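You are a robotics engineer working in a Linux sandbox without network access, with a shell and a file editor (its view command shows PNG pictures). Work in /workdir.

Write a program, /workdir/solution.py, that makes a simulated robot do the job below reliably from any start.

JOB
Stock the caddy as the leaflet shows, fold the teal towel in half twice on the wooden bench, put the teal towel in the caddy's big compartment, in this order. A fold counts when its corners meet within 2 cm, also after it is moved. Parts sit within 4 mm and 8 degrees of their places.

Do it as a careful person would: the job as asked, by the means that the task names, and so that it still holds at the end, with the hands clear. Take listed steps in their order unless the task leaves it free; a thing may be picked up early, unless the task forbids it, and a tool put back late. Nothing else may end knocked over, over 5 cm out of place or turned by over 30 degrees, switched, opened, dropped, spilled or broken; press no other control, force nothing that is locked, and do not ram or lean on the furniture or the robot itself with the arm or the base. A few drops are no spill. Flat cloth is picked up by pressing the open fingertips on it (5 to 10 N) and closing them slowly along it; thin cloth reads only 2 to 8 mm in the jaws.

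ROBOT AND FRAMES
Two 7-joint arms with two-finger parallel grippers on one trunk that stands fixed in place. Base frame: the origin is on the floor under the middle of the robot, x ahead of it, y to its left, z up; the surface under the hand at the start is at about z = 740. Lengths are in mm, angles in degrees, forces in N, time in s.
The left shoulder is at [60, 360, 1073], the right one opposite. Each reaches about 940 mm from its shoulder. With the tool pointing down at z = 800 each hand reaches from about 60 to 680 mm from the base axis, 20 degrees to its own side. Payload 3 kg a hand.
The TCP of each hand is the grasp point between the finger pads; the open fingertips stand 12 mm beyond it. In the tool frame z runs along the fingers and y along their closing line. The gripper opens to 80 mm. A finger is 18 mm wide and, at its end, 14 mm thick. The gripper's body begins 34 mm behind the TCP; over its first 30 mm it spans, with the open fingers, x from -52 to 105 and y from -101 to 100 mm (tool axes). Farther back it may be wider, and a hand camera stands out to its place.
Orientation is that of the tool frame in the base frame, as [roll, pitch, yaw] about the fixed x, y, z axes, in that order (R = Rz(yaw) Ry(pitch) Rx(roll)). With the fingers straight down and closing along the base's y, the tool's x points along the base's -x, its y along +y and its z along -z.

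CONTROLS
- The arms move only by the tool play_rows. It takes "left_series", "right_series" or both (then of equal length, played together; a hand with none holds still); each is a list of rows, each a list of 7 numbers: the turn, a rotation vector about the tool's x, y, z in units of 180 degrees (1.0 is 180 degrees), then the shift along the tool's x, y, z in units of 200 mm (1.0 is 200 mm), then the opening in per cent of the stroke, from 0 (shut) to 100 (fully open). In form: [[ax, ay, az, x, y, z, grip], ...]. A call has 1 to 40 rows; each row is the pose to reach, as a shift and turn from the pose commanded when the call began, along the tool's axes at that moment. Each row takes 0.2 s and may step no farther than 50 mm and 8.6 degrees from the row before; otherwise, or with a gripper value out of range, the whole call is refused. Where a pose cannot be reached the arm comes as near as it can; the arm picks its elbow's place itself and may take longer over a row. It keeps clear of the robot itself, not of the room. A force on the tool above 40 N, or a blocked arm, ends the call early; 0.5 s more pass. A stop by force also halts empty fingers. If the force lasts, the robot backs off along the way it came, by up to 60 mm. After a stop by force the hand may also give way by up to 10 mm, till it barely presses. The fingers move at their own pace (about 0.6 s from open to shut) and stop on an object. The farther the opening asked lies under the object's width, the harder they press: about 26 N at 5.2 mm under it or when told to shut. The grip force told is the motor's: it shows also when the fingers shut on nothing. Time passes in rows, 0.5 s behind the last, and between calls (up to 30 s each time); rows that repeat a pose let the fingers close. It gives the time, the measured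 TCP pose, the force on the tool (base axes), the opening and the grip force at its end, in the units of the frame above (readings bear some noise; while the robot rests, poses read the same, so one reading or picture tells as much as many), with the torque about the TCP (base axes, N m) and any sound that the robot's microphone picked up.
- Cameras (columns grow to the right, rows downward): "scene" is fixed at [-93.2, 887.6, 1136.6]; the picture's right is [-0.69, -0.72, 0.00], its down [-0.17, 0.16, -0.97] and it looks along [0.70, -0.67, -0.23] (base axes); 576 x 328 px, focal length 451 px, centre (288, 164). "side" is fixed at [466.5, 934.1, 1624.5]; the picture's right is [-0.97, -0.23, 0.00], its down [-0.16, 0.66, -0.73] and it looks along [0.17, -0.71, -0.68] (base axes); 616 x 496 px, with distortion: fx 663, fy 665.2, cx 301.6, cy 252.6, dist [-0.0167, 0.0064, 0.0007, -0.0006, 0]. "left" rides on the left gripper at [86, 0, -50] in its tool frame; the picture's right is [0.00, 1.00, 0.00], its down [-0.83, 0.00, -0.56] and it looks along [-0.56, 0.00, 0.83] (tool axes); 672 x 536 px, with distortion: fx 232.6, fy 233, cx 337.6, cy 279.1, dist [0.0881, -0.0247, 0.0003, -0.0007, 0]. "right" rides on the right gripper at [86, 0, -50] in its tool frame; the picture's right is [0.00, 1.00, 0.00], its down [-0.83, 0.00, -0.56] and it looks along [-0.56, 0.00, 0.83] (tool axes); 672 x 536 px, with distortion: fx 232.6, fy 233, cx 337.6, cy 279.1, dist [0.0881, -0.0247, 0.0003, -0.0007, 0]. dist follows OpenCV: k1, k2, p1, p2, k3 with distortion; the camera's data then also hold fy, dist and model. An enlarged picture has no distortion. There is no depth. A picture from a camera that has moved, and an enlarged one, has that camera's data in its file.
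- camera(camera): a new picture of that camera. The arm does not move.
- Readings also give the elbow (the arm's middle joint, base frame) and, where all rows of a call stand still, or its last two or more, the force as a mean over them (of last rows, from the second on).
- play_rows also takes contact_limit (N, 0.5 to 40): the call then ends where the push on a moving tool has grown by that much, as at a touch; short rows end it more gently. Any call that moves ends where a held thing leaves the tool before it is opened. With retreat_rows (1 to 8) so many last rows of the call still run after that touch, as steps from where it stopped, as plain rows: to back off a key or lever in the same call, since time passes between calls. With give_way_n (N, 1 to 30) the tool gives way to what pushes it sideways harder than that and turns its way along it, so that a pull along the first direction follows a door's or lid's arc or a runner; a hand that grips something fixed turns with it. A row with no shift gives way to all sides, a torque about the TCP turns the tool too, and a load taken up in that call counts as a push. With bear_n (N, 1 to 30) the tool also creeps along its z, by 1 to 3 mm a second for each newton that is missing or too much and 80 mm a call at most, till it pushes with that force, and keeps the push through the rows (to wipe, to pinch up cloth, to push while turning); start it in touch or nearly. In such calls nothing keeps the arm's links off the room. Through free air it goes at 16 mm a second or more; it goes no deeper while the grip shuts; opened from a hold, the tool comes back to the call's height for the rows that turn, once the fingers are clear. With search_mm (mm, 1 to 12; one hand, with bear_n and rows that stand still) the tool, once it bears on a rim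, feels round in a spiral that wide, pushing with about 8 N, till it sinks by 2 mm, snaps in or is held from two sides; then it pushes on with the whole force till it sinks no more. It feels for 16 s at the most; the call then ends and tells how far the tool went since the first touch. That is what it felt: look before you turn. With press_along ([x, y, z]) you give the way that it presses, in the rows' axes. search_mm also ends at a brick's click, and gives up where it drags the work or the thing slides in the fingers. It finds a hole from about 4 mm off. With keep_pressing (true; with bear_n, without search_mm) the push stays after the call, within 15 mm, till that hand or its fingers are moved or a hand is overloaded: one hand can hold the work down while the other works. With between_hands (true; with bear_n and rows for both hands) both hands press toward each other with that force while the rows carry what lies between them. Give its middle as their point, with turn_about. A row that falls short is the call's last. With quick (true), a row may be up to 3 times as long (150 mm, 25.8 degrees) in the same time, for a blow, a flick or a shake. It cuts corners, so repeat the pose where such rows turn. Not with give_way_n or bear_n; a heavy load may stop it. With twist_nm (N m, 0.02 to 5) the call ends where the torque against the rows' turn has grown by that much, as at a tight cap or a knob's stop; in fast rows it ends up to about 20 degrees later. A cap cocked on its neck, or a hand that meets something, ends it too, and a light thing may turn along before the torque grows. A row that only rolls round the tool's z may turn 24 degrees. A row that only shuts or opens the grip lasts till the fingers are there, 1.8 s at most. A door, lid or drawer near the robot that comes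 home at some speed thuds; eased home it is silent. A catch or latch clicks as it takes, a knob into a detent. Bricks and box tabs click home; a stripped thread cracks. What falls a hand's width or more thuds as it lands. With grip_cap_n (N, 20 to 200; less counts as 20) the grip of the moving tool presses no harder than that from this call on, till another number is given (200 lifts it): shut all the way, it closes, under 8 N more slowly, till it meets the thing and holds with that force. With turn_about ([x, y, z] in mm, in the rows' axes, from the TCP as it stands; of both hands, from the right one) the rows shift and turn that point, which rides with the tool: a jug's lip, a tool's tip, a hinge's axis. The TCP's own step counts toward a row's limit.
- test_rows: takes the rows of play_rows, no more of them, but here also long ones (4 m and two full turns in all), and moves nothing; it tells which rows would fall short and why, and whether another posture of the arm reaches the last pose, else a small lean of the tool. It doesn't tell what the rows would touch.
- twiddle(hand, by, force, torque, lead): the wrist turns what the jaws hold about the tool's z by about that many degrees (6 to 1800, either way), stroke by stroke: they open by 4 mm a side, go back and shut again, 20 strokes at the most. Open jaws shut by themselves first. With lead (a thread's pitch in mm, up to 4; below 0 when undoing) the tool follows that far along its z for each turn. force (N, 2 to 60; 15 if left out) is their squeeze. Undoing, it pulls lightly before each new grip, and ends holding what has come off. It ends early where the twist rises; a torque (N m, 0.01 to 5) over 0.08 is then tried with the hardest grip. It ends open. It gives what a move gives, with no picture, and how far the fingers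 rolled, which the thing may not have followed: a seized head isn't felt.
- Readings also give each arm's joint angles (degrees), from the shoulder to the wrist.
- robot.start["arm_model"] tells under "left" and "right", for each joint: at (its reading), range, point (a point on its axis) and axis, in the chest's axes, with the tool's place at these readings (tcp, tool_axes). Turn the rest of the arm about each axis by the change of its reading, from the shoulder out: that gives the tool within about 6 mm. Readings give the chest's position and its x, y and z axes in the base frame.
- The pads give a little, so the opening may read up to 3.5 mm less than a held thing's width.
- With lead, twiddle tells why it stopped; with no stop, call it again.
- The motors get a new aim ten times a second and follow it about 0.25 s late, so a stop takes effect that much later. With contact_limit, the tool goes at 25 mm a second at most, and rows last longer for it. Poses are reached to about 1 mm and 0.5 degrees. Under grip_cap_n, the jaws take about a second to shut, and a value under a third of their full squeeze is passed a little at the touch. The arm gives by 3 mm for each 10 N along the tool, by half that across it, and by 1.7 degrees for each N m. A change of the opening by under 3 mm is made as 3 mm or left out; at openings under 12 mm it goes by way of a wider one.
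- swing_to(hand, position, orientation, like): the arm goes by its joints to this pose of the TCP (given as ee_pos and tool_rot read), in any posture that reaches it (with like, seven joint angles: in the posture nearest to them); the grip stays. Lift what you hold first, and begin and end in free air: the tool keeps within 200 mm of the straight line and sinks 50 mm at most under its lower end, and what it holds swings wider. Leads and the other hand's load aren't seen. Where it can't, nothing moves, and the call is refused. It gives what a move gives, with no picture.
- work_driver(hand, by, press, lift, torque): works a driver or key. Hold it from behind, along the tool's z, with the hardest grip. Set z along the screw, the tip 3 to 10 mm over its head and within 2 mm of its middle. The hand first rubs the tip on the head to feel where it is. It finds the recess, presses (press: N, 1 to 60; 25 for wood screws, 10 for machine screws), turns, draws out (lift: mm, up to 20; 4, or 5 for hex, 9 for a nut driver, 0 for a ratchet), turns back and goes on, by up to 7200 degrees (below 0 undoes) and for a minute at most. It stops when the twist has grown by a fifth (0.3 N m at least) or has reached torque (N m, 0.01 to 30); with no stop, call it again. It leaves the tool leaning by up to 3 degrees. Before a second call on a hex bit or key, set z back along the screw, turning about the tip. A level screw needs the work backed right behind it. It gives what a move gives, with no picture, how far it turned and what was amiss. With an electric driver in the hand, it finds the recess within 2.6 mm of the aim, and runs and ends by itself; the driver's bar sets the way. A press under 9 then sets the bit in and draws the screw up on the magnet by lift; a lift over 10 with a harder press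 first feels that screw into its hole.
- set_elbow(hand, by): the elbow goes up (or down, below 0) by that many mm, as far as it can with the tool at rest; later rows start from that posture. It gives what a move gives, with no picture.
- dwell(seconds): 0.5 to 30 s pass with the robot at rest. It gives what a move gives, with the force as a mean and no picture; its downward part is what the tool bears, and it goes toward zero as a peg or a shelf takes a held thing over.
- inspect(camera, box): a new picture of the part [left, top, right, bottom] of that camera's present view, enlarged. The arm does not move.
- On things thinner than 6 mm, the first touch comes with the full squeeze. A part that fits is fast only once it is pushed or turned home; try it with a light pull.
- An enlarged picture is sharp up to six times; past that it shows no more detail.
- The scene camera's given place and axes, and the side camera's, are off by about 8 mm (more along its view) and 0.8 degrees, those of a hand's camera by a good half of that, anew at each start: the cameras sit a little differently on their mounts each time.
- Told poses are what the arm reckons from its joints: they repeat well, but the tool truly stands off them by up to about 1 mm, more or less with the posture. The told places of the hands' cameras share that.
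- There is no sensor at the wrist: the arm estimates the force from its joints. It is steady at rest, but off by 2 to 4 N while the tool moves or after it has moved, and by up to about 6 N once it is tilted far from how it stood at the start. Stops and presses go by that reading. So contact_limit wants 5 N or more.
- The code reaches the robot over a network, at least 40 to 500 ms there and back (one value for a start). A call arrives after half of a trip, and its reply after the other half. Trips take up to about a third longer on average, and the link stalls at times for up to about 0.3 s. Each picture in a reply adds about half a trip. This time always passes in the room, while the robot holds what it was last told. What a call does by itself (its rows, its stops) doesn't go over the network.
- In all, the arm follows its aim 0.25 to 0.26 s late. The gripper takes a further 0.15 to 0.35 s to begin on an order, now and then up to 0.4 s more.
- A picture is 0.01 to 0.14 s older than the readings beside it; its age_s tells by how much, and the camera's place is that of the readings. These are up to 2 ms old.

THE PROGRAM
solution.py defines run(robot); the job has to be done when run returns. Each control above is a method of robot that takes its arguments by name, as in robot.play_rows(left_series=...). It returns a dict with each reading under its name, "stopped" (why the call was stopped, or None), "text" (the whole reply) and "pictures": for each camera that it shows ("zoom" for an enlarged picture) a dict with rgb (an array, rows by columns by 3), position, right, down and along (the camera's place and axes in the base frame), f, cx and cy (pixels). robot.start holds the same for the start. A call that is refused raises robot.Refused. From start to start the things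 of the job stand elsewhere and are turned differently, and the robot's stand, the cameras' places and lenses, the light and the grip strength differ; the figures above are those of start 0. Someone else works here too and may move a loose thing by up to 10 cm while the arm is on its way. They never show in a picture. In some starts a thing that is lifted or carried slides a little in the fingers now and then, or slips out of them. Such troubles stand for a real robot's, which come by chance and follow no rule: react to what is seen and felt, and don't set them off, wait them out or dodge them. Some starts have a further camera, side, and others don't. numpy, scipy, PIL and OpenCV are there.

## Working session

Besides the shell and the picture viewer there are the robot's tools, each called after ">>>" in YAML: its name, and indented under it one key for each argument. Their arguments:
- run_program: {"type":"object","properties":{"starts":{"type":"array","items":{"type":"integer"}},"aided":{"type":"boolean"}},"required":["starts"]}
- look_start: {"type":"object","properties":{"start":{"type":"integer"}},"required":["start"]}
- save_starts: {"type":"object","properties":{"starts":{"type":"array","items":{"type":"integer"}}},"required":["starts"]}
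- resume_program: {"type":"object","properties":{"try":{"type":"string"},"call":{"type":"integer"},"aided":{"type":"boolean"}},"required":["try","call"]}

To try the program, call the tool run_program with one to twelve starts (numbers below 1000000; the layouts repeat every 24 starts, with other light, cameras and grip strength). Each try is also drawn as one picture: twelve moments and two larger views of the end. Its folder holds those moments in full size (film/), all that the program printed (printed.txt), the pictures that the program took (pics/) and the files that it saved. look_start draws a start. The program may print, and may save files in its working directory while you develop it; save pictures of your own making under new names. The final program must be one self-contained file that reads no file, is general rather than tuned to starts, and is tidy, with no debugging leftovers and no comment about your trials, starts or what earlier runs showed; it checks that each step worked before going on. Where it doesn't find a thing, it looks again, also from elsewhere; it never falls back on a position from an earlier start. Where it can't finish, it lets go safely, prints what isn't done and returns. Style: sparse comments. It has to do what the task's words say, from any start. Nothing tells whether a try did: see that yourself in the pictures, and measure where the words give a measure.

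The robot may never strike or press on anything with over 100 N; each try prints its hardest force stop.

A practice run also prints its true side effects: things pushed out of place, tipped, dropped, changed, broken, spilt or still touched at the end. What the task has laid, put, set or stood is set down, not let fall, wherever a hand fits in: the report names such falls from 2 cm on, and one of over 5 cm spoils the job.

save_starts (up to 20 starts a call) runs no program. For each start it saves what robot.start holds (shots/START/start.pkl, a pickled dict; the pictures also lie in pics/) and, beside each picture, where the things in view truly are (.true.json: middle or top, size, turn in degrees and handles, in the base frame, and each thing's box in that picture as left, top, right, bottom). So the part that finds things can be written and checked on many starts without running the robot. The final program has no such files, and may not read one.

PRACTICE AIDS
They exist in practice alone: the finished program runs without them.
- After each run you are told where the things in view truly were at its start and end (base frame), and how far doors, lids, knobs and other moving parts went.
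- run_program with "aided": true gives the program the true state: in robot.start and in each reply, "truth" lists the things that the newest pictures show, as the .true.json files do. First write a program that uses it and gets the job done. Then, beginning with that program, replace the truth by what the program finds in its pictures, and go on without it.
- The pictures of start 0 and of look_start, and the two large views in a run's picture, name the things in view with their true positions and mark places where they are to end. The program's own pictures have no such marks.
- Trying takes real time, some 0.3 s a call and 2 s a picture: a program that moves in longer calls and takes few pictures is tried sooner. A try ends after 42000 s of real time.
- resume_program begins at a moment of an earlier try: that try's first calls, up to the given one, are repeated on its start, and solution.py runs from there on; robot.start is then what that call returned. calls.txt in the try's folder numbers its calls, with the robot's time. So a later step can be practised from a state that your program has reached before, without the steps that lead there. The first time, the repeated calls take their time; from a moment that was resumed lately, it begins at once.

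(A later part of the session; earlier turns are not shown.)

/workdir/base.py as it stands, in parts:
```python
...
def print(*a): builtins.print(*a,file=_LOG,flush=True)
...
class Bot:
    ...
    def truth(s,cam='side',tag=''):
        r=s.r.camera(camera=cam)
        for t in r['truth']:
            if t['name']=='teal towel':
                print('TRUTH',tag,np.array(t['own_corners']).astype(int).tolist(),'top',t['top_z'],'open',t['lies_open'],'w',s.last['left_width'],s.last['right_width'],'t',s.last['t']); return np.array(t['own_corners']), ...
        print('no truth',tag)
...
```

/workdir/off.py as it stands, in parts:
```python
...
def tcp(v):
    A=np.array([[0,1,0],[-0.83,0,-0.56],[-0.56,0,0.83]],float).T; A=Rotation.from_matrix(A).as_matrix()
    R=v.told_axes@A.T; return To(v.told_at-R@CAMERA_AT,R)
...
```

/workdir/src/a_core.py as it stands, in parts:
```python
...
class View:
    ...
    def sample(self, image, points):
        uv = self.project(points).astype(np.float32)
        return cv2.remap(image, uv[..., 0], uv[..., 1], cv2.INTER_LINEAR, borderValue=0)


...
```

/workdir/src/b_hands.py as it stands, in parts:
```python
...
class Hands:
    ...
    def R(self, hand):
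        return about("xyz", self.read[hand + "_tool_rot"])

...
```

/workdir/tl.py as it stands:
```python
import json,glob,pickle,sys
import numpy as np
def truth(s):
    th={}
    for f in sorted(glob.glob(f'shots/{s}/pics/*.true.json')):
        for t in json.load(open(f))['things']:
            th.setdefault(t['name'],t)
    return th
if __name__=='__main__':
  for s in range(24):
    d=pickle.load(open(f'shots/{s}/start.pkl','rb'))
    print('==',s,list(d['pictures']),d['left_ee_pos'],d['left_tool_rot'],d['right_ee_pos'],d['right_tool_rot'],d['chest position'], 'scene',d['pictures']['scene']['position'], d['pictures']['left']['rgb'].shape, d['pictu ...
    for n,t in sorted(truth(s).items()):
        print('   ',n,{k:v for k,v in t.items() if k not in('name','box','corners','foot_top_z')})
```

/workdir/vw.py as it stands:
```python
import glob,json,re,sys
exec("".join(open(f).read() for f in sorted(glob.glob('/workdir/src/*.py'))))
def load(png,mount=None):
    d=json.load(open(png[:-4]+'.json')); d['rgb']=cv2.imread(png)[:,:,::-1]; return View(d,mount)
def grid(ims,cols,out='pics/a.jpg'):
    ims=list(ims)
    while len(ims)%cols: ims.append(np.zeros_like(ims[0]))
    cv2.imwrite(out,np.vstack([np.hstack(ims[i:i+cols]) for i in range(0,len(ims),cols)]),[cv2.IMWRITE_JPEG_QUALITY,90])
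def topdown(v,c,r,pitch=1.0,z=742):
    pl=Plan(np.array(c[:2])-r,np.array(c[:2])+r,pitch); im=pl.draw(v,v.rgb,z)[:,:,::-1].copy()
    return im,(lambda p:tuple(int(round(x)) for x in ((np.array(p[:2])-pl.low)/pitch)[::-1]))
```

```bash
cd /workdir && sed -n 260,500p src/d_find.py; cat src/h_run.py dev.py q19.py q22.py dl.sh dl2.sh
```

```text
                    out = r * (a * np.cos(half(r)) + side * b * np.sin(half(r)))
                    lines.append(stroke(self.point(low) + out, self.point(high) + out, 3))
        return lines

    def fitted(self, views, moves, height=None):
        pivot = self.point(height or self.kind.held_at)
        tones = [sign * (np.array(TONES[self.colour]) + 0.3) if sign else None for *_, sign in self.kind.rims]
        sights = [Sight(view, marks(list(zip_longest(self.lines(view.eye), tones)))) for view in views]
        middle, turn, clarity = seek(sights, pivot, moves)
        return self.carried(To(pivot, np.eye(3)), To(middle, turn)), clarity

    def settled(self, view, step=1.5, count=5):
        """Fitted as something that rests on a level surface."""
        moves = [shift((1, 0, 0), step, count), shift((0, 1, 0), step, count)]
        return self.fitted([view], moves + [swivel(UP, step, 4)] * (not self.upright))

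    def carried(self, start, end):
        turn = end.R @ start.R.T
        return Part(self.colour, end.p + turn @ (self.foot - start.p), turn @ self.axis)

    def ferrule_ahead(self, view):
        """This brush, or the same handle the other way round, whichever ends in the black ferrule."""
        ways = self, Part(self.colour, self.point(102), -self.axis)
        return min(ways, key=lambda way: view.sample(view.rgb, stroke(way.point(107), way.point(116), 2)[None]).mean())

    def surface(self, eye, bands):
        """Points on these bands that face the eye, and points just beside them; both told from the foot."""
        b = unit(np.cross(self.axis, self.foot - eye))
        a = np.cross(self.axis, b)
        spots = [(h, r) for r, low, high in bands for h in np.linspace(low, high, 2 + int(high - low) // 9)]
        inner = [h * self.axis + r * (k * b + np.sqrt(1 - k * k) * a) for h, r in spots for k in (-0.7, 0, 0.7)]
        outer = [h * self.axis + (r + 5) * k * b for h, r in spots for k in (-1, 1)]
        if bands is JAR.painted and unit(eye - self.foot) @ self.axis > 0.3:
            inner, outer = np.vstack([inner, arc(48 * self.axis, 16, a, b)[::6]]), arc(48 * self.axis, 28, -a, b, 100)
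        return np.array(inner), np.array(outer)

    def paint(self, view, mask, feet):
        """For each of these places of the foot, how well the part's colour fills its shape and stops beside it."""
        inner, outer = (view.sample(mask, feet[:, None] + points) for points in self.surface(view.eye, self.kind.painted))
        return inner.mean(1) - (outer > 0.6).mean(1)

    def resemblance(self, view, shades, feet):
        """The same, with the part's white and black bands."""
        bands = [view.sample(shades[shade], feet[:, None] + self.surface(view.eye, [band])[0]).mean(1) for *band, shade in self.kind.bands]
        return self.paint(view, shades[OWN], feet) + 0.5 * np.mean(bands, axis=0)

    def likeness(self, view, mask=None):
        return float(self.paint(view, showing(view, self.colour) if mask is None else mask, self.foot[None])[0])

    def cloud(self):
        a, b = square_to(self.axis)
        widest = lambda height: max(r for r, _, high in self.kind.sides if high >= height)
        return np.vstack([arc(self.point(h), widest(h) if self.upright else r, a, b)[::3]
                          for r, low, high in self.kind.sides for h in np.arange(high, max(low, 25) - 1, -14)])


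class Held:
    """A part in the jaws, with the edges that it showed when they closed; all in the tool's axes."""

    def __init__(self, part, view, pose, width):
        self.camera, self.width = view.seen_from(pose), width
        view, part = self.bare(view, pose), part.carried(pose, TOOL)
        centred = Part(part.colour, part.foot * (1, 0, 1), part.axis * (1, 0, 1))
        self.part = centred.fitted([view], [shift((0, 1, 0), 0.5, 2)])[0]
        self.edges = self.imprint(view)

    def bare(self, view, pose):
        view = view.seen_from(pose)
        for box in finger_boxes(self.width):
            view.cover(box[:3] + CUBE * (box[3:] + 1))
        return view

    def imprint(self, view):
        part = self.part
        heights, radii = np.array(part.kind.profile).T
        du, dv = view.slopes(1.2)
        strongest = (du * du + dv * dv).argmax(2)[..., None]
        slope = np.concatenate([np.take_along_axis(s, strongest, 2) for s in (du, dv)], 2)
        v, u = np.nonzero(cv2.Canny(*cv2.split((slope * 64).astype(np.int16)), 130, 260, L2gradient=True))
        rays = view.rays(np.column_stack([u, v]))
        ahead = np.abs(rays[:, 1]) < 0.45
        u, v = u[ahead], v[ahead]
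        along = view.eye + rays[ahead, None] * np.arange(40, 190, 0.5)[:, None]
        h = (along - part.foot) @ part.axis
        gap = np.linalg.norm(along - part.foot - h[..., None] * part.axis, axis=2) - np.interp(h, heights, radii)
        gap = np.maximum(gap, np.maximum(-h, h - heights[-1]))
        keep = np.flatnonzero(gap.min(1) < 1.8)
        keep = keep[::len(keep) // 700 + 1]
        u, v, gap = u[keep], v[keep], gap[keep]
        normal = slope[v, u] / np.linalg.norm(slope[v, u], axis=1, keepdims=True)
        tones = du[v, u] * normal[:, :1] + dv[v, u] * normal[:, 1:]
        tones *= ((gap.min(1) < -1.8) / np.linalg.norm(tones, axis=1))[:, None]
        lengthwise = np.abs(normal[:, 0]) > 0.7
        weights = np.where(lengthwise, lengthwise.mean(), 1 - lengthwise.mean()) ** -0.6
        return along[keep, np.maximum(gap, 0).argmin(1)], normal[:, ::-1] * (-1, 1) @ view.axes[:, :2].T, tones, weights

    def follow(self, view, sunk=-99.0):
        """The part as it sits now, in the base frame: it may have slid or swung between the pads."""
        R = view.axes @ self.camera.axes.T
        pose = To(view.eye - R @ self.camera.eye, R)
        view = self.bare(view, pose)
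        edges = [column[(self.edges[0] - self.part.foot) @ self.part.axis > sunk + 5] for column in self.edges]
        if len(edges[0]) < 12:
            return self.part.carried(TOOL, pose)
        pivot = edges[0].mean(0)
        sight = unit((pivot - view.eye) * (1, 0, 1))
        moves = [shift(np.cross(sight, (0, 1, 0)), 1.2, 22), shift(sight, 2.5, 7), swivel((0, 1, 0), 2.5, 8), shift((0, 1, 0), 0.5, 0)]

        def between_pads(tries):
            turns = Rotation.from_rotvec(tries[:, 3:], degrees=True)
            feet = turns.apply(self.part.foot - pivot) + pivot + tries[:, :3]
            return np.linalg.norm(np.cross(feet, turns.apply(self.part.axis)), axis=1) < max(13, off_middle + 1)

        off_middle = np.linalg.norm(np.cross(self.part.foot, self.part.axis))
        middle, turn, clarity = seek([Sight(view, edges)], pivot, moves, between_pads)
        part = self.part.carried(To(pivot, np.eye(3)), To(middle, turn))
        note("follow", part.foot - self.part.foot, "swing", np.degrees(np.cross(self.part.axis, part.axis)[1]), "clar", clarity * 10)
        dump(held=self.part.carried(TOOL, pose), fine=part.carried(TOOL, pose), view=view, now=pose, edges=self.edges)
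        if dist(part.foot, self.part.foot) < 2 and part.axis @ self.part.axis > 0.999:
            part = self.part
        elif sunk < 0:
            points, ahead, tones, weights = self.edges
            self.part, self.edges = part, ((points - pivot) @ turn.T + middle, ahead @ turn.T, tones, weights)
        return part.carried(TOOL, pose)


def spot_part(view, colour, caddy, plan):
    """The likeliest place of a loose part in this view, standing or lying, and how well it fits."""
    mask = showing(view, colour)
    socket = np.vstack([arc(at(caddy.socket(colour), z), SOCKETS[colour][4] + 7) for z in (FLOOR_Z, SOCKETS[colour][2])])
    if view.shows(socket, -150).all():
        cv2.fillConvexPoly(mask, cv2.convexHull(view.project(socket).astype(np.int32)), 0)
    kind = KINDS[colour]
    radius, low, high = kind.painted[-1]
    poses = [(UP, FLOOR_Z - (kind is BOTTLE))] * (kind is not BRUSH)
    poses += [(at(toward(a), 0), BENCH_Z + max(kind.sides[0][0] + 2, 18)) for a in range(0, 360, 10)]
    near = cv2.dilate(mask, np.ones((5, 5), np.uint8))
    standing, lying = [], []
    for axis, z in poses:
        middle = axis * (low + high) / 2
        spots = plan.xy[plan.draw(view, near, z + middle[2]) > 0.7]
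        spots = spots[::len(spots) // 1500 + 1]
        feet = np.column_stack([spots - middle[:2], np.full(len(spots), z)])
        if len(feet):
            scores = Part(colour, feet[0], axis).paint(view, mask, feet)
            for _ in range(3 if axis[2] else 1):
                best = scores.argmax()
                (standing if axis[2] else lying).append((scores[best], Part(colour, feet[best], axis)))
                scores[np.linalg.norm(feet - feet[best], axis=1) < 12] = -1
    lying = sorted(lying, key=lambda f: -f[0])[:3]
    if kind is BRUSH:
        lying = [(score, part.ferrule_ahead(view)) for score, part in lying]
    fits = [part.settled(view, 2.0) for score, part in standing + lying if score > 0.4]
    fits = [(clarity + part.likeness(view, mask) + 0.4 * part.upright, part) for part, clarity in fits]
    score, part = max(fits, key=lambda f: f[0], default=(0, None))
    note("spotted", colour, score * 10)
    return score, part


def shades_in(view, colour, caddy):
    """Where a view shows a part's own colour, white and black. On the part's socket, its colour says little."""
    own, socket = showing(view, colour), np.zeros_like(view.clear)
    rings = np.vstack([arc(at(caddy.socket(colour), z), SOCKETS[colour][4] + 2) for z in (FLOOR_Z, SOCKETS[colour][2])])
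    if view.shows(rings, -150).all():
        cv2.fillConvexPoly(socket, cv2.convexHull(view.project(rings).astype(np.int32)), 1)
    _, saturation, value = cv2.split(cv2.cvtColor(view.rgb, cv2.COLOR_RGB2HSV))
    white, black = (saturation < 45) & (value > 130), np.clip((130.0 - value) / 60, 0, 1.5) * (saturation < 110)
    own[(value < 130) & (saturation < 45)] = 0
    return own * (1 - np.float32(0.6) * socket), white.astype(np.float32), black.astype(np.float32)


def square_to(axis):
    a = unit(np.cross(axis, (0.6, 0.8, 0.01)))
    return a, np.cross(axis, a)


def guesses_at(colour, cells):
    """Ways for a part to stand, lean or lie with its coloured band at these points: each an axis and places of the foot."""
    kind = KINDS[colour]
    radius, low, high = kind.painted[0]
    slopes = range(-90, 91, 15) if kind is JAR else (-30, -20, -10, 0, 10, 20, 30, 45, 60, 75, 90)
    for slope in np.radians(slopes):
        for angle in np.linspace(0, 360, int(np.cos(slope) * (24 if kind is JAR else 40)) + 1, endpoint=False):
            axis = at(toward(angle) * np.cos(slope), np.sin(slope))
            feet = cells - (low + high) / 2 * axis
            lowest = feet[:, 2] + Part(colour, np.zeros(3), axis).lowest()
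            rests = (lowest > BENCH_Z - 8) & (lowest < (FLOOR_Z + 8 if abs(axis[2]) > 0.95 else WALL_Z + 14))
            if rests.any():
                yield axis, feet[rests]


def locate(views, colour, caddy, near):
    """How a part stands, leans or lies that these views show near a place, and how well it fits there."""
    kind, shades = KINDS[colour], [shades_in(view, colour, caddy) for view in views]
    plan = Plan(near - 250, near + 250, 4.0)
    cells = np.stack([np.dstack([plan.xy, np.full(plan.xy.shape[:2], z)]) for z in range(746, 850, 4)]).reshape(-1, len(plan.xy), 3)
    votes = sum(view.sample(s[OWN], cells) ** 2 for view, s in zip(views, shades))
    cells, votes = cells[votes > 1.1], votes[votes > 1.1]
    cells = cells[np.argsort(-votes)[:max(400, (votes > 2.5).sum())]]
    cells = cells[::len(cells) // 400 + 1]

    def likeness(part, feet):
        return np.mean([part.resemblance(view, s, feet) for view, s in zip(views, shades)], axis=0)

    def likeliest(axis, feet):
        scores = likeness(Part(colour, np.median(feet, 0), axis), feet)
        return scores.max(), Part(colour, feet[scores.argmax()], axis)

    def rated(part, clarity):
        return clarity + float(likeness(part, part.foot[None])[0]) - abs(part.lowest() - FLOOR_Z) / 200, part

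    def refined(part, shifts, swivels):
        across = square_to(part.axis)
        moves = [shift(way, 2.0, shifts) for way in (*across, 1.5 * part.axis)] + [swivel(way, 4.0, swivels) for way in across]
        part, clarity = part.fitted(views, [move for move in moves if move[1]], np.mean(kind.painted[0][1:]))
        return rated(part, clarity)

    tried = []
    for _, part in sorted((likeliest(*guess) for guess in guesses_at(colour, cells)), key=lambda g: -g[0]):
        if len(tried) < 7 and all(part.axis @ other.axis < 0.9 or dist(part.foot, other.foot) > 25 for other in tried):
            tried.append(part)
    fits = sorted((refined(refined(part, 3, 0)[1], 0, 4) for part in tried), key=lambda f: -f[0])
    fits = [refined(part, 2, 2) for _, part in fits[:3]]
    standing = [(Part(colour, at(caddy.socket(colour), FLOOR_Z)), 0.7)]
    cells = cells[np.linalg.norm(cells[:, :2] - caddy.socket(colour)[:2], axis=1) > 40]
    if len(cells) and kind is not BRUSH:
        standing.append((likeliest(UP, cells * (1, 1, 0) + (FLOOR_Z - 1) * UP)[1], 2.0))
    for part, step in standing:
        part, clarity = part.fitted(views, [shift(way, step, 4) for way in np.eye(3)[:2]])
        fits.append(rated(part, clarity + 0.2))
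    for score, part in fits: note("  guess", part.foot, part.axis * 10, score * 10)
    return max(fits, key=lambda f: f[0])


# ---------------------------------------------------------------- the job

def stand_down(hands, room):
    """Sets down whatever a hand still holds, and lifts both hands clear."""
    for hand in SHOULDER:
        if room is not None and hands.grip[hand] == 0 and hands.width(hand) > 0.8:
            over_bench = np.maximum(hands.p(hand)[:2], room.corner + 60)
            hands.go(hand, To(at(over_bench, hands.p(hand)[2])), step=20)
            hands.go(hand, To(at(over_bench, BENCH_Z + 20)), step=5, contact_limit=7)
            hands.set_grip(hand, min(hands.width(hand) + 16, OPEN))
        hands.rise(hand, 1000, step=25)


def run(robot):
    hands, room = Hands(robot), None
    steps = [("the caddy is not stocked", stock_caddy), ("the towel is not folded and put away", fold_and_stow),
             ("the towel does not lie well in the big compartment", check_towel)]
    try:
        room = get_bearings(hands)
        while steps:
            steps[0][1](hands, room)
            steps.pop(0)
        print("Done: the caddy is stocked, and the towel lies folded in its big compartment.")
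    except (Failed, robot.Refused) as reason:
        print(f"Not done: {'; '.join(text for text, _ in steps[:2])} ({reason}).")
    try:
        stand_down(hands, room)
    except robot.Refused as reason:
        print(f"The hands could not be lifted clear ({reason}).")


# ---------------------------------------------------------------- DEV ONLY
import time as _time
_LOG = open("log.txt", "w")
def _fmt(w):
    if isinstance(w, (np.ndarray, list, tuple)):
        try:
            a = np.array(w, float)
            return str(np.round(a, 1 if np.abs(a).max() < 100 else 0).tolist()).replace(".0,", ",").replace(".0]", "]").replace(" ", "")
        except Exception:
            return str(w)
    return "%.1f" % w if isinstance(w, (float, np.floating)) else str(w)
class Spy:
    me = None; origin = np.zeros(3)
    def __init__(s, robot):
        s._r = robot; s.start = robot.start; s.Refused = robot.Refused; s.n = 0; s.t = robot.start.get("t", 0)
        s.truth = {t["name"]: t for t in robot.start.get("truth", [])}; Spy.me = s
    def __getattr__(s, k):
        f = getattr(s._r, k)
        def call(**kw):
            r = f(**kw); s.n += 1; s.t = r.get("t", s.t)
            if k in ("camera", "inspect"):
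                for t in r.get("truth", []):
                    s.truth[t["name"]] = t
                    if t["name"] == "teal towel" and DEV_TOWEL:
                        note("  TRUTH", kw["camera"], np.array(t["own_corners"]) - Spy.origin, "top", t["top_z"], "open", str(t["lies_open"]))
            return r
        return call
DEV_TOWEL = True
def note(*words):
    s = Spy.me
    print("%3d %5.1f" % (s.n, s.t) if s else "", *map(_fmt, words), file=_LOG, flush=True)

def dump(**kw):
    if not Spy.me.truth: return
    import pickle
    s = Spy.me; t = s.truth.get(kw["held"].colour + " " + kw["held"].kind.name); c = {"brush": 77, "bottle": 61, "jar": 24}[kw["held"].kind.name]; note("  TRUE tilt", t["tilt"], "err prior", (kw["held"].point(c) - t["centre"]) @ kw["now"].R, "fit", (kw["fine"].point(c) - t["centre"]) @ kw["now"].R, np.degrees(np.arccos(kw["fine"].axis[2])))
    out = {k: ([vars(x) for x in v] if isinstance(v, list) else {a: b for a, b in vars(v).items() if a != "kind"} if hasattr(v, "__dict__") else v) for k, v in kw.items()}
    pickle.dump((out, t), open("jaws%03d.pkl" % s.n, "wb"))
_run = run
def run(robot):
    global DEV_TOWEL
    DEV_TOWEL = False
    robot = Spy(robot)
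    _fs = fold_and_stow
    def fs(h, room):
        global DEV_TOWEL
        DEV_TOWEL = True; Spy.origin = np.r_[room.corner, 0]; note("STOCKING DONE"); _fs(h, room)
    globals()["fold_and_stow"] = fs
    _run(robot)
    if "teal towel" in robot.truth:
        cs = np.array(robot.truth["teal towel"]["own_corners"])
        note("GAPS", sorted(round(dist(cs[i], cs[j])) for i in range(4) for j in range(i)))
_hover, _locate = hover, locate
DOOMED = set()
def truth_of(colour):
    t = Spy.me.truth.get(colour + " " + KINDS[colour].name)
    return (t["centre"], t["tilt"]) if t else (None, None)
def hover(hands, room, hand, part, goal, height, shunned=()):
    if part.colour not in DOOMED: return _hover(hands, room, hand, part, goal, height, shunned)
    DOOMED.discard(part.colour); go = hands.go
    def dropping(h, *path, **kw):
        hands.go = go
        steps = hands.steps({h: list(path)}, 36, 7.5)[h]
        k = min(int(len(steps) * RNG.uniform(0.15, 1.3)), len(steps) - 1)
        for w in steps[max(k - 2, 0):]: w.grip = part.kind.opening
        go(h, *steps[:k + 1], To(), To(), To(), step=50, turn=8.5); hands.robot.dwell(seconds=1.0)
        go(h, To(hands.p(h) + 40 * UP)); hands.set_grip(h, 0)
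        note("DROP", part.colour, k, "of", len(steps))
        return "dropped"
    hands.go = dropping
    r = _hover(hands, room, hand, part, goal, height, shunned); hands.go = go
    return r
def locate(views, colour, caddy, near):
    global note
    n = note; note = lambda *a: None
    score, part = _locate(views, colour, caddy, near); note = n
    c, tilt = truth_of(colour)
    note("  TRUE", colour, c, tilt, "err", c and dist(part.point({"brush": 77, "bottle": 61, "jar": 24}[part.kind.name]), c), "tilt", np.degrees(np.arccos(part.axis[2])))
    return score, part
def run(robot):
    global DEV_TOWEL, RNG
    DEV_TOWEL = False
    robot = Spy(robot); hands = Hands(robot)
    room = get_bearings(hands)
    RNG = np.random.default_rng(int(hands.mount[LEFT][0] * 1e6) % 100000)
    DOOMED.update(RNG.choice(list(KINDS), 4, replace=False))
    find_parts(hands, room, KINDS); draw_caddy_near(hands, room)
    for colour in stocking_order(room.caddy):
        try: seat(hands, room, colour)
        except (Failed, robot.Refused) as e:
            note("FAILED", colour, e); stand_down(hands, room)
        c, tilt = truth_of(colour); note("END", colour, c and np.array(c[:2]) - room.caddy.socket(colour)[:2], tilt)
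#!/bin/bash
# compact drop log
grep -E "DROP|located|TRUE [a-z]+ \[|FAILED|MISSED|STOCKED|stopped|transfer|before grasp|sunk|short" $1/log.txt | grep -v -E "TRUE tilt| test " | awk '
$3=="TRUE"{t=$5" "$6" e"$8; next}
$3=="located"{l=$4" "t" sc"$NF; if(l2!=t){print $1,"  loc",l}; l2=t; next}
$3=="transfer"{tr=$4" "$6" g"$11 $12" p"$15; next}
$3=="before"{b=$6" c"$8" l"$10; print $1,"  try",tr,b; next}
$3=="sunk"{print $1,"   sunk",$4,$6; next}
$3=="stopped"{print $1,"    stop row",$7,$10,$11,$12; next}
{$2=""; print substr($0,1,60)}'
#!/bin/bash
# only the episodes with trouble
./dl.sh $1 | awk '{buf=buf $0 "\n"; if($2=="loc"||$2=="MISSED")bad=1; if($2=="STOCKED"||$2=="FAILED"){if(bad)printf "%s",buf; buf=""; bad=0}}' | head -${2:-45}
```

```bash
cd /workdir && echo 95; grep -v " test " runs/058_start95/log.txt | cut -c1-190 | head -40; grep " test " runs/058_start95/log.txt | cut -c1-170 | awk 'NR%25==1' | head -14
```

```text
95
  3   4.4 caddy votes 5.6
 12  26.4 marks 28
 12  26.4 mount [-4,2.4,3.5,-0.2,-0.4,0.4] 18.5
 21  52.5 marks 28
 21  52.5 mount [3,4.9,-5.2,-0.3,-0.3,0.6] 15.5
 24  61.9 spotted orange 25.4
 24  61.9 spotted yellow 36.5
 24  61.9 spotted purple 29.7
 24  61.9 spotted blue 15.9
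 24  61.9 spotted red 33.4
 24  61.9 spotted green 31.9
 24  61.9 spotted pink 31.3
 27  69.2 spotted orange 29.9
 27  69.2 spotted yellow 26.4
 27  69.2 spotted purple 29.3
 27  69.2 spotted blue 28.9
 27  69.2 spotted red 30.9
 27  69.2 spotted green 30.9
 27  69.2 spotted pink 31.2
 27  69.2 outlooks [7.3,6.9,7] pull 0
 29  69.2 transfer left red 9.6 refused 0 grasp [652,284,762] [0,-28] 0.0 place [647,-41,833] [-61.3,62]
 31  80.6 before grasp [574,285,758] [1.1,1.1,0] clarity 29.0 like 10.0
 34  88.2 holds 12.0 [0.6,-0.2,-0.8]
 36  88.2 hover [-61.3,62.1] early 10.0 merit 9.8
 40 101.9 DROP red 25 of 27
 42 105.9 caddy votes 4.9
 45 113.1 spotted orange 24.8
 45 113.1 spotted yellow 36.1
 45 113.1 spotted purple 29.1
 45 113.1 spotted blue 17.4
 45 113.1 spotted red 0
 45 113.1 spotted green 32.5
 45 113.1 spotted pink 31.5
 53 132.6   TRUE red [647,-41,821] 0 err 0.3 tilt 0.0
 53 132.6 located red from [646,-39] at [647,-41,744] [0,0,10] 27.7
 53 132.6 STOCKED red
 53 132.6 END red [-0.2,0.2] 0
 58 149.4 transfer right yellow 1.5 refused 0 grasp [653,245,763] [180,-20] -8.9 place [784,-55,759] [180,-20]
 64 149.4 transfer right yellow 0.3 refused 2 grasp [653,245,763] [0,20.2] 8.9 place [783,-53,759] [45,20]
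 68 149.4 transfer left yellow -0.8 refused 2 grasp [653,245,762] [-0,20] 0.0 place [783,-56,759] [-45,20]
 54 132.6 test left hand would fall short: row 9, 10, 11, 12 (row 9: joint 2, 7 at its end (1 is at the shoulder); short by 11.0 mm and
160 278.2 test left hand would fall short: row 17 (row 17: the arm is stretched; short by 27.0 mm and 249.0 degrees; another posture of
269 460.6 test left hand would fall short: row 9, 10 (row 9: joint 7 at its end (1 is at the shoulder); short by 3.0 mm and 26.0 degree
385 635.2 test left hand would fall short: row 8, 9, 10 (row 8: joint 2, 7 at its end (1 is at the shoulder); short by 5.0 mm and 118.0
453 761.4 test left hand would fall short: row 10, 11 (row 10: joint 2, 7 at its end (1 is at the shoulder); short by 4.0 mm and 106.0 
510 850.5 test left hand would fall short: row 10, 11 (row 10: joint 2, 7 at its end (1 is at the shoulder); short by 4.0 mm and 102.0 
```

```bash
cd /workdir && echo 91; cut -c1-150 runs/058_start91/log.txt | head -60; echo 82; cut -c1-150 runs/058_start82/log.txt | head; ls runs/058_start82/pics runs/058_start91/pics | head -80
```

```text
91
  3   2.4 caddy votes 4.8
 12  19.2 marks 28
 12  19.2 mount [-4.6,2.5,3,0.1,-0.2,0.5] 17.9
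 21  39.2 marks 28
 21  39.2 mount [3,0.5,3.9,-0.1,-0.1,-0.1] 18.8
 24  46.8 spotted yellow 33.3
 24  46.8 spotted orange 25.9
 24  46.8 spotted pink 30.8
 24  46.8 spotted purple 0
 24  46.8 spotted red 34.3
 24  46.8 spotted blue 28.2
 24  46.8 spotted green 30.6
 27  52.8 spotted yellow 25.1
 27  52.8 spotted orange 20.4
 27  52.8 spotted pink 31.0
 27  52.8 spotted purple 11.5
 27  52.8 spotted red 32.6
 27  52.8 spotted blue 22.3
 27  52.8 spotted green 32.1
 30  59.4 spotted yellow 29.2
 30  59.4 spotted orange 21.1
 30  59.4 spotted pink 30.9
 30  59.4 spotted purple 0
 30  59.4 spotted red 31.5
 30  59.4 spotted blue 14.3
 30  59.4 spotted green 24.5
 33  66.4 spotted yellow 30.7
 33  66.4 spotted orange 20.6
 33  66.4 spotted pink 30.5
 33  66.4 spotted purple 0
 33  66.4 spotted red 31.7
 33  66.4 spotted blue 29.9
 33  66.4 spotted green 25.8
 36  72.8 spotted yellow 34.1
 36  72.8 spotted orange 22.7
 36  72.8 spotted pink 29.1
 36  72.8 spotted purple 0
 36  72.8 spotted red 30.5
 36  72.8 spotted blue 30.0
 36  72.8 spotted green 29.1
 39  80.0 spotted yellow 0
 39  80.0 spotted orange 23.9
 39  80.0 spotted pink 19.3
 39  80.0 spotted purple 0
 39  80.0 spotted red 0
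 39  80.0 spotted blue 0
 39  80.0 spotted green 0
82
  3   1.5 caddy votes 5.5
 12  19.2 marks 28
 12  19.2 mount [3.4,-2.5,3.6,-0.2,0.4,0.7] 22.4
 21  42.4 marks 28
 21  42.4 mount [-1,-4.1,-5.5,0,-0.1,0.4] 14.5
runs/058_start82/pics:
000_left.json
000_left.png
000_right.json
000_right.png
000_scene.json
000_scene.png
000_side.json
000_side.png
002_right.json
002_right.png
003_left.json
003_left.png
007_right.json
007_right.png
010_right.json
010_right.png
012_right.json
012_right.png
015_right.json
015_right.png
019_left.json
019_left.png
022_left.json
022_left.png
025_left.json
025_left.png
027_left.json
027_left.png

runs/058_start91/pics:
000_left.json
000_left.png
000_right.json
000_right.png
000_scene.json
000_scene.png
000_side.json
000_side.png
002_right.json
002_right.png
003_left.json
003_left.png
007_right.json
007_right.png
010_right.json
010_right.png
012_right.json
012_right.png
015_right.json
015_right.png
019_left.json
019_left.png
022_left.json
022_left.png
024_left.json
024_left.png
027_left.json
027_left.png
031_left.json
031_left.png
035_left.json
035_left.png
039_left.json
039_left.png
043_left.json
043_left.png
047_left.json
047_left.png
051_left.json
051_left.png
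```

```bash
cd /workdir && cat mont.py; python3 mont.py pics/a.jpg 2 1340 runs/058_start91/pics/031_left.png runs/058_start82/pics/002_right.png; cat off.py
```

```text
import cv2,numpy as np,sys,glob,os
# mont.py out cols width files...
out,cols,w=sys.argv[1],int(sys.argv[2]),int(sys.argv[3])
fs=sys.argv[4:]
ims=[]
h=None
for f in fs:
    im=cv2.imread(f)
    if h is None: h=int(w*im.shape[0]/im.shape[1])
    s=min(w/im.shape[1],h/im.shape[0])
    im=cv2.resize(im,None,fx=s,fy=s,interpolation=cv2.INTER_AREA if s<1 else cv2.INTER_CUBIC)[:h,:w]
    c=np.zeros((h,w,3),np.uint8); c[:im.shape[0],:im.shape[1]]=im
    cv2.putText(c,os.path.basename(f)[:-4],(4,16),0,0.55,(0,0,255),2); ims.append(c)
while len(ims)%cols: ims.append(np.zeros_like(ims[0]))
cv2.imwrite(out,np.vstack([np.hstack(ims[i:i+cols]) for i in range(0,len(ims),cols)]))
exec(open('/workdir/vw.py').read())
from tl import truth
import pickle,os
np.set_printoptions(precision=2,suppress=True,linewidth=170)
def cal(run,hand='left'):
    f=f'runs/{run}/cal_{hand}.pkl'
    if not os.path.exists(f):
        s=int(run.split('start')[1])%24; T=truth(s); c=Caddy(T['grey caddy']['centre'],T['grey caddy']['yaw'])
        fs=sorted(glob.glob(f'runs/{run}/pics/*_{hand}.png'))[2:6]
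        m,c,miss=find_mount([load(x) for x in fs],c); pickle.dump((m,c.xy,c.yaw),open(f,'wb'))
    m,xy,yaw=pickle.load(open(f,'rb')); return m,Caddy(xy,yaw)
def tcp(v):
    A=np.array([[0,1,0],[-0.83,0,-0.56],[-0.56,0,0.83]],float).T; A=Rotation.from_matrix(A).as_matrix()
    R=v.told_axes@A.T; return To(v.told_at-R@CAMERA_AT,R)
def edge_off(v,p,n,span=2.5):
    t=np.arange(-span,span+.01,.05); prof=v.sample(cv2.GaussianBlur(v.rgb.astype(np.float32),(0,0),.6),(p+t[:,None]*n)[None])[0]
    g=ndimage.gaussian_filter1d(np.linalg.norm(np.gradient(prof,axis=0),axis=1),5); return t[g.argmax()]
def zoom(v,c,r,lines=(),size=500):
    Z=size/(2*r); M=np.array([[Z,0,-(c[0]-r)*Z],[0,Z,-(c[1]-r)*Z]]); im=cv2.warpAffine(v.rgb[:,:,::-1].copy(),M,(size,size),flags=cv2.INTER_CUBIC)
    for l in lines:
        for q in (v.project(l)-c+r)*Z:
            if np.abs(q).max()<5000: cv2.circle(im,tuple(np.round(q*8).astype(int)),9,(255,0,255),-1,cv2.LINE_AA,3)
    return im
```

View /workdir/pics/a.jpg

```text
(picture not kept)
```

```bash
cd /workdir && cat vw.py | head -30; cat > t_wb.py <<'EOF'
exec(open('/workdir/off.py').read())
import json
def finger_pts(opening=80):
    return np.array([(x,s*(opening/2+y),z) for s in (1,-1) for x,y,z in [(11,12,-22),(11,14,-26),(11,15,-30),(11,16,-28),(11,11,-18)]],float)
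rows=[]
for run in sorted(glob.glob('runs/05[1678]_*')):
    s=int(run.split('start')[1]); T=truth(s%24)
    fs=sorted(glob.glob(run+'/pics/*_left.png'))
    if len(fs)<7: continue
    v=load(fs[6]); P=tcp(v)
    f=v.sample(cv2.GaussianBlur(v.rgb,(0,0),1.5),(P.p+finger_pts()@P.R.T)[None])[0].astype(float)
    g=np.median(f,0)
    out=[]
    for n,z in(('purple jar',24),('pink jar',24)):
        c=v.sample(cv2.GaussianBlur(v.rgb,(0,0),2),(np.array(T[n]['centre'])+(0,0,z))[None,None])[0,0].astype(float)
        c2=np.clip(c*g.mean()/g,0,255)
        h=lambda c:(lambda q:(int(q[0]*360/256),int(q[1]),int(q[2])))(cv2.cvtColor(c.astype(np.uint8)[None,None],cv2.COLOR_RGB2HSV_FULL)[0,0])
        out+= [h(c),h(c2)]
    print(s,g,np.round(g/g.mean(),2),*out)
EOF
python3 t_wb.py 2>&1 | head -50
```

```text
import glob,json,re,sys
exec("".join(open(f).read() for f in sorted(glob.glob('/workdir/src/*.py'))))
def load(png,mount=None):
    d=json.load(open(png[:-4]+'.json')); d['rgb']=cv2.imread(png)[:,:,::-1]; return View(d,mount)
def grid(ims,cols,out='pics/a.jpg'):
    ims=list(ims)
    while len(ims)%cols: ims.append(np.zeros_like(ims[0]))
    cv2.imwrite(out,np.vstack([np.hstack(ims[i:i+cols]) for i in range(0,len(ims),cols)]),[cv2.IMWRITE_JPEG_QUALITY,90])
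def topdown(v,c,r,pitch=1.0,z=742):
    pl=Plan(np.array(c[:2])-r,np.array(c[:2])+r,pitch); im=pl.draw(v,v.rgb,z)[:,:,::-1].copy()
    return im,(lambda p:tuple(int(round(x)) for x in ((np.array(p[:2])-pl.low)/pitch)[::-1]))
Traceback (most recent call last):
  File "/workdir/t_wb.py", line 18, in <module>
    out+= [h(c),h(c2)]
           ~^^^
  File "/workdir/t_wb.py", line 17, in <lambda>
    h=lambda c:(lambda q:(int(q[0]*360/256),int(q[1]),int(q[2])))(cv2.cvtColor(c.astype(np.uint8)[None,None],cv2.COLOR_RGB2HSV_FULL)[0,0])
               ~~~~~~~~~~~~~~~~~~~~~~~~~~~~~~~~~~~~~~~~~~~~~~~~~~^^^^^^^^^^^^^^^^^^^^^^^^^^^^^^^^^^^^^^^^^^^^^^^^^^^^^^^^^^^^^^^^^^^^^^^^^
  File "/workdir/t_wb.py", line 17, in <lambda>
    h=lambda c:(lambda q:(int(q[0]*360/256),int(q[1]),int(q[2])))(cv2.cvtColor(c.astype(np.uint8)[None,None],cv2.COLOR_RGB2HSV_FULL)[0,0])
                              ~~~~^~~~
OverflowError: Python integer 360 out of bounds for uint8
```

```bash
cd /workdir && sed -i 's/int(q\[0\]\*360\/256)/int(int(q[0])*360\/256)/' t_wb.py && python3 t_wb.py 2>&1 | head -50
```

```text
24 [157.5 156.5 149. ] [1.02 1.01 0.97] (275, 81, 196) (270, 89, 203) (330, 29, 225) (302, 28, 220)
29 [163. 165. 158.] [1.01 1.02 0.98] (271, 86, 196) (268, 93, 200) (323, 25, 218) (302, 27, 216)
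35 [163.5 160.5 144.5] [1.05 1.03 0.93] (274, 81, 212) (262, 98, 229) (337, 30, 249) (279, 36, 249)
37 [168.5 167.5 158. ] [1.02 1.02 0.96] (279, 72, 240) (271, 83, 250) (299, 6, 255) (267, 11, 255)
40 [187.5 185.  171.5] [1.03 1.02 0.95] (277, 81, 239) (267, 94, 252) (310, 23, 255) (281, 28, 255)
42 [134.5 131.  126.5] [1.03 1.   0.97] (274, 88, 194) (267, 94, 200) (330, 39, 234) (307, 34, 227)
44 [183. 187. 194.] [0.97 0.99 1.03] (285, 68, 254) (296, 62, 246) (0, 0, 254) (60, 9, 255)
47 [220.5 211.5 200.5] [1.05 1.   0.95] (281, 79, 251) (272, 83, 255) (299, 11, 254) (240, 13, 255)
49 [193.  208.5 200. ] [0.96 1.04 1.  ] (267, 67, 255) (277, 75, 255) (180, 7, 254) (305, 11, 255)
50 [172.5 178.5 182.5] [0.97 1.   1.03] (272, 82, 223) (281, 79, 217) (295, 16, 228) (334, 23, 234)
52 [184.5 181.5 177.5] [1.02 1.   0.98] (277, 83, 234) (271, 87, 238) (0, 0, 255) (192, 5, 255)
54 [154.  148.  140.5] [1.04 1.   0.95] (282, 79, 194) (271, 88, 203) (343, 48, 254) (322, 40, 243)
55 [186.  187.  184.5] [1.   1.01 0.99] (274, 83, 254) (272, 86, 255) (299, 1, 255) (279, 3, 255)
56 [182.5 178.5 171.5] [1.03 1.01 0.97] (277, 79, 241) (270, 86, 249) (299, 7, 254) (251, 10, 255)
57 [182. 179. 171.] [1.03 1.01 0.96] (277, 70, 252) (271, 74, 255) (288, 5, 255) (240, 8, 255)
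58 [159.5 159.5 155.5] [1.01 1.01 0.98] (271, 81, 196) (270, 86, 199) (334, 36, 233) (324, 36, 231)
60 [181.5 179.  174. ] [1.02 1.   0.98] (277, 82, 250) (271, 86, 255) (299, 3, 254) (240, 6, 255)
62 [200.  197.  188.5] [1.02 1.01 0.97] (271, 84, 236) (265, 92, 244) (0, 0, 254) (209, 8, 255)
65 [174.  167.  159.5] [1.04 1.   0.96] (285, 74, 226) (272, 83, 236) (331, 20, 248) (267, 21, 248)
69 [184.  182.5 178.5] [1.01 1.   0.98] (275, 81, 249) (272, 85, 253) (0, 0, 254) (216, 5, 255)
0 [149.5 153.  150.5] [0.99 1.01 1.  ] (274, 80, 219) (275, 83, 219) (316, 20, 240) (317, 25, 242)
1 [160.5 170.5 173.5] [0.95 1.01 1.03] (265, 82, 254) (277, 80, 246) (299, 1, 254) (19, 9, 255)
11 [161.5 168.5 171.5] [0.97 1.01 1.03] (270, 87, 242) (279, 85, 235) (306, 28, 255) (320, 30, 255)
13 [199.5 201.5 201. ] [0.99 1.   1.  ] (274, 82, 255) (275, 82, 254) (330, 2, 255) (330, 4, 255)
16 [181.  178.5 172. ] [1.02 1.01 0.97] (277, 77, 254) (272, 80, 255) (299, 4, 254) (240, 7, 255)
18 [135.5 140.  135. ] [0.99 1.02 0.99] (268, 86, 201) (270, 93, 203) (330, 41, 237) (324, 48, 239)
20 [196.5 195.5 186.5] [1.02 1.01 0.97] (281, 76, 246) (274, 84, 254) (299, 1, 255) (240, 5, 255)
22 [193.  185.5 176.5] [1.04 1.   0.95] (284, 80, 242) (271, 89, 253) (0, 1, 255) (191, 11, 255)
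3 [177.5 174.5 169. ] [1.02 1.   0.97] (279, 86, 226) (272, 91, 232) (323, 29, 254) (298, 27, 249)
5 [222.  228.5 219.5] [0.99 1.02 0.98] (274, 83, 241) (274, 90, 245) (299, 5, 255) (299, 11, 255)
7 [159.  155.  151.5] [1.02 1.   0.98] (279, 88, 200) (272, 91, 204) (329, 41, 254) (313, 35, 247)
9 [198.5 193.5 173. ] [1.05 1.03 0.92] (285, 75, 229) (270, 94, 249) (333, 18, 254) (265, 26, 255)
74 [147.5 144.5 146. ] [1.01 0.99 1.  ] (270, 83, 213) (268, 81, 213) (323, 15, 226) (315, 9, 223)
76 [171.5 173.5 169. ] [1.   1.01 0.99] (268, 86, 254) (268, 90, 255) (299, 15, 255) (296, 18, 255)
78 [141.  146.5 144.5] [0.98 1.02 1.  ] (267, 85, 215) (271, 88, 214) (317, 34, 234) (322, 42, 238)
80 [158.5 161.5 160. ] [0.99 1.01 1.  ] (271, 86, 208) (272, 88, 208) (324, 33, 243) (326, 36, 245)
84 [136.5 138.  133.5] [1.   1.01 0.98] (275, 84, 167) (272, 90, 170) (331, 41, 218) (324, 43, 217)
86 [160.  154.5 140.5] [1.05 1.02 0.93] (286, 71, 202) (270, 88, 218) (347, 26, 243) (277, 28, 240)
87 [214.5 217.5 218. ] [0.99 1.   1.01] (278, 78, 238) (281, 78, 236) (286, 9, 248) (312, 10, 248)
89 [201. 194. 184.] [1.04 1.01 0.95] (278, 80, 236) (267, 89, 247) (293, 10, 254) (240, 13, 255)
91 [247.  212.5 194.5] [1.13 0.97 0.89] (316, 81, 255) (277, 77, 255) (52, 16, 255) (180, 30, 255)
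93 [205.5 202.  185. ] [1.04 1.02 0.94] (285, 73, 240) (271, 88, 255) (240, 1, 254) (219, 12, 255)
95 [161.  157.  149.5] [1.03 1.01 0.96] (272, 83, 199) (265, 91, 207) (327, 31, 234) (291, 29, 230)
```

```bash
cd /workdir && cat > t_wb2.py <<'EOF'
exec(open('/workdir/off.py').read())
PTS=np.array([(x,s*(40+y),z) for s in (1,-1) for x,y,z in [(11,12,-22),(11,14,-26),(11,15,-30),(11,16,-28),(11,11,-18)]],float)
def fc(f):
    v=load(f); P=tcp(v)
    g=np.median(v.sample(cv2.GaussianBlur(v.rgb,(0,0),1.5),(P.p+PTS@P.R.T)[None])[0].astype(float),0); return g
for run in sorted(glob.glob('runs/058_*'))+sorted(glob.glob('runs/056_*'))[:4]:
    out=[]
    for h in ('left','right'):
        fs=sorted(glob.glob(run+f'/pics/*_{h}.png'))[:6]
        gs=np.array([fc(f) for f in fs]); r=gs/gs[:,1:2]
        out.append('%s R %s B %s'%(h[0],' '.join('%3d'%(100*x) for x in r[:,0]),' '.join('%3d'%(100*x) for x in r[:,2])))
    print(run[-2:],*out)
EOF
python3 t_wb2.py
```

```text
74 l R  99  99 101 100 101 102 B 101 104 100 101  99  99 r R  94  93  95  96  97  94 B 104 106 104 102 100 104
76 l R  98  95  97  98  99  95 B 100  99 101  99 100 101 r R  99 100 100  99  99  98 B  97  96  96  97  97  98
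78 l R  96  95  97  97  95  97 B  99  99 100  97  99  95 r R  96  94  94  96  95  96 B 100 101 101  99 101 100
80 l R  98  97  99  98  98  96 B 100  99  99  99  99  99 r R  91  92  92  93  92  92 B 104 103 102 102 101 104
82 l R 103 103 102 106 105 106 B  90  90  93  90  92  89 r R 108 109 110 111 105 108 B  84  85  83  83  89  85
84 l R  98  96  98 100  99  99 B  98  96  96  96  97  95 r R  96  97  98  99  96  97 B  96  97  96  95  96  96
86 l R 103 102 100 104 103 100 B  91  91  93  89  90  92 r R 101 101 102 103  97 101 B  91  91  89  89  95  87
87 l R  99  98  99  98  98  98 B  99 100  99 100 100 100 r R 100 101 102 101 100  99 B 100  98  97  98 100  99
89 l R 102 102 100 103 102 105 B  97  96  98  95  95  93 r R 102 102 104 104  99 103 B  96  95  94  95  98  95
91 l R 116 115 114 116 115 114 B  91  90  91  90  92  92 r R  95  96  97  98  96  96 B 103 104 103 100 101 103
93 l R 100 100 100 100 100 101 B  92  92  97  91  91  91 r R  98  97  98  98  97  97 B 100 100  99 100 101 101
95 l R 101 100 101 104 101 104 B  95  96  96  93  95  91 r R  97  97 100  99  98  97 B 101 101  97  98 100 101
49 l R  90  91  94  93  92  92 B  97  97  98  96  95  95 r R 101 100 102 103 101 100 B  95  95  95  92  94  94
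50 l R  96  95  97  96  97  95 B 101 102  98 101  99 101 r R  94  93  94  96  96  95 B 102 100 101  99  99 100
52 l R 100 100 100 101 100 101 B  98  98  97  98  99  97 r R 100 101 104 102 100  99 B  99  98  97  99  97  99
54 l R 103 103 102 105 104 106 B  93  93  94  92  95  93 r R 104 105 107 108 102 105 B  92  92  91  89  95  93
```

```bash
cd /workdir && ls runs/058_start95 | head; sed -n 40,60p runs/058_start95/calls.txt | cut -c1-250; grep -E "swing|short" runs/058_start95/log.txt | grep -v " test " | cut -c1-200 | head
```

```text
calls.txt
film
film.png
jaws615.pkl
jaws618.pkl
jaws634.pkl
jaws637.pkl
jaws653.pkl
jaws656.pkl
jaws672.pkl
40 101.9 s play_rows
41 105.9 s play_rows
42 106.5 s camera
43 110.8 s play_rows
44 113.1 s play_rows
45 113.6 s camera
46 119.8 s play_rows
47 120.4 s camera
48 123.5 s play_rows
49 124.0 s camera
50 127.1 s play_rows
51 127.6 s camera
52 132.6 s play_rows
53 133.1 s camera
54 140.7 s test_rows
55 141.2 s test_rows
56 149.4 s play_rows
57 150.0 s test_rows
58 150.4 s test_rows
59 151.1 s test_rows
60 151.7 s test_rows
127 245.3 swing left [-30,-26,-1,148,-0,58,-30] None
203 357.3 swing left [-30,-26,-1,148,-0,57,-30] None
290 494.0 swing left [-30,-26,-0,148,-0,57,-30] None
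615 1085.1 follow [0,0,0] swing 0.0 clar 31.5
618 1091.8 follow [0,0,0] swing 0.0 clar 32.6
634 1122.9 follow [0,-0,0] swing 0.0 clar 36.6
637 1129.9 follow [0,0,0] swing 0.0 clar 40.4
653 1160.3 follow [0.1,0,-0] swing 0.2 clar 29.9
656 1166.0 follow [0.1,0,-0] swing 0.2 clar 38.0
672 1195.5 follow [0,0,0] swing 0.0 clar 38.9
```

```bash
cd /workdir && grep -v " test " runs/058_start89/log.txt | awk '$1>=215 && $1<=262' | grep -v spotted | cut -c1-220 | head -40; ls runs/058_start89/film | head -30
```

```text
220 481.9 transfer left yellow 10.5 refused 1 grasp [660,199,764] [-186,5] 0.0 place [717,2,757] [-180,0]
223 496.1 transfer right yellow 9.7 refused 0 grasp [660,199,764] [173,-15] -8.9 place [717,2,759] [180,-20]
226 496.1 transfer left yellow 9.8 refused 1 grasp [660,199,764] [-6.3,-5.5] 0.0 place [717,3,757] [45,0]
228 496.1 transfer left yellow 3.9 refused 0 grasp [717,3,760] [45,-28] 0.0 place [813,-98,833] [-58.3,62]
230 501.8 before grasp [582,207,768] [0,-0,0] clarity 29.9 like 10.0
233 512.9 holds 14.8 [1.1,-0,3.4]
235 512.9 hover [45,0.3] early -0.0 merit 9.8
237 518.9 follow [-3.3,0,-24.7] swing 14.2 clar 23.0
237 518.9   TRUE tilt 102 err prior [1.8,-0.7,6.3] fit [1,-0.7,0.7] 104.1
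238 518.9 hover [45,14.8] early 10.0 merit 2.0
239 522.2 short left [716,3,789] [717,2,797] [17.4,56.9,18.7,75.2,-38.6,51.3,97.5]
240 528.1 short left [661,198,792] [660,202,783] [-13,45,30,104,-30,44,27]
240 528.1 FAILED yellow the brush can't be put back
242 531.3 stopped stopped in row 5 (left hand): the force on the tool changed by as much as was asked; the commanded pose now lies on the row's line, as far along as the tool got
244 535.8 END yellow [-96.9,99.6] 102
246 535.8 transfer left orange 12.1 refused 0 grasp [863,349,845] [-63.8,52] 0.0 place [757,-190,846] [-20.3,52]
248 541.1 before grasp [863,352,743] [-0.2,2.9,0] clarity 20.4 like 4.0
251 546.4 holds 22.3 [-0.2,0.5,0.4]
253 546.4 hover [-20.3,51.7] early 0.0 merit 12.3
255 553.8 follow [0,0,0] swing 0.0 clar 26.4
255 553.8   TRUE tilt 0 err prior [-0.4,0.8,-5.5] fit [-0.4,0.8,-5.5] 0.2
255 553.8 caddy [-0.2,0.2] -0.2 aim [-0.5,0,0.6] 63.1 miss [-2.5,0,-28.1]
257 559.6 sunk 38.2 of 40.0 [-1,0.3,4.2] [56.7,75.1,-31.9,59,6.4,4.2,34.1]
258 559.6 follow [1.7,0.1,-2] swing 1.7 clar 26.6
258 559.6   TRUE tilt 2 err prior [-1,1.7,-5.1] fit [-0.5,1.8,-5.7] 1.6
258 559.6 verify [-0.8,0.3,1]
00_0s.png
01_37s.png
02_91s.png
03_134s.png
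04_228s.png
05_343s.png
06_541s.png
07_764s.png
08_948s.png
09_1118s.png
10_1378s.png
11_1592s.png
```

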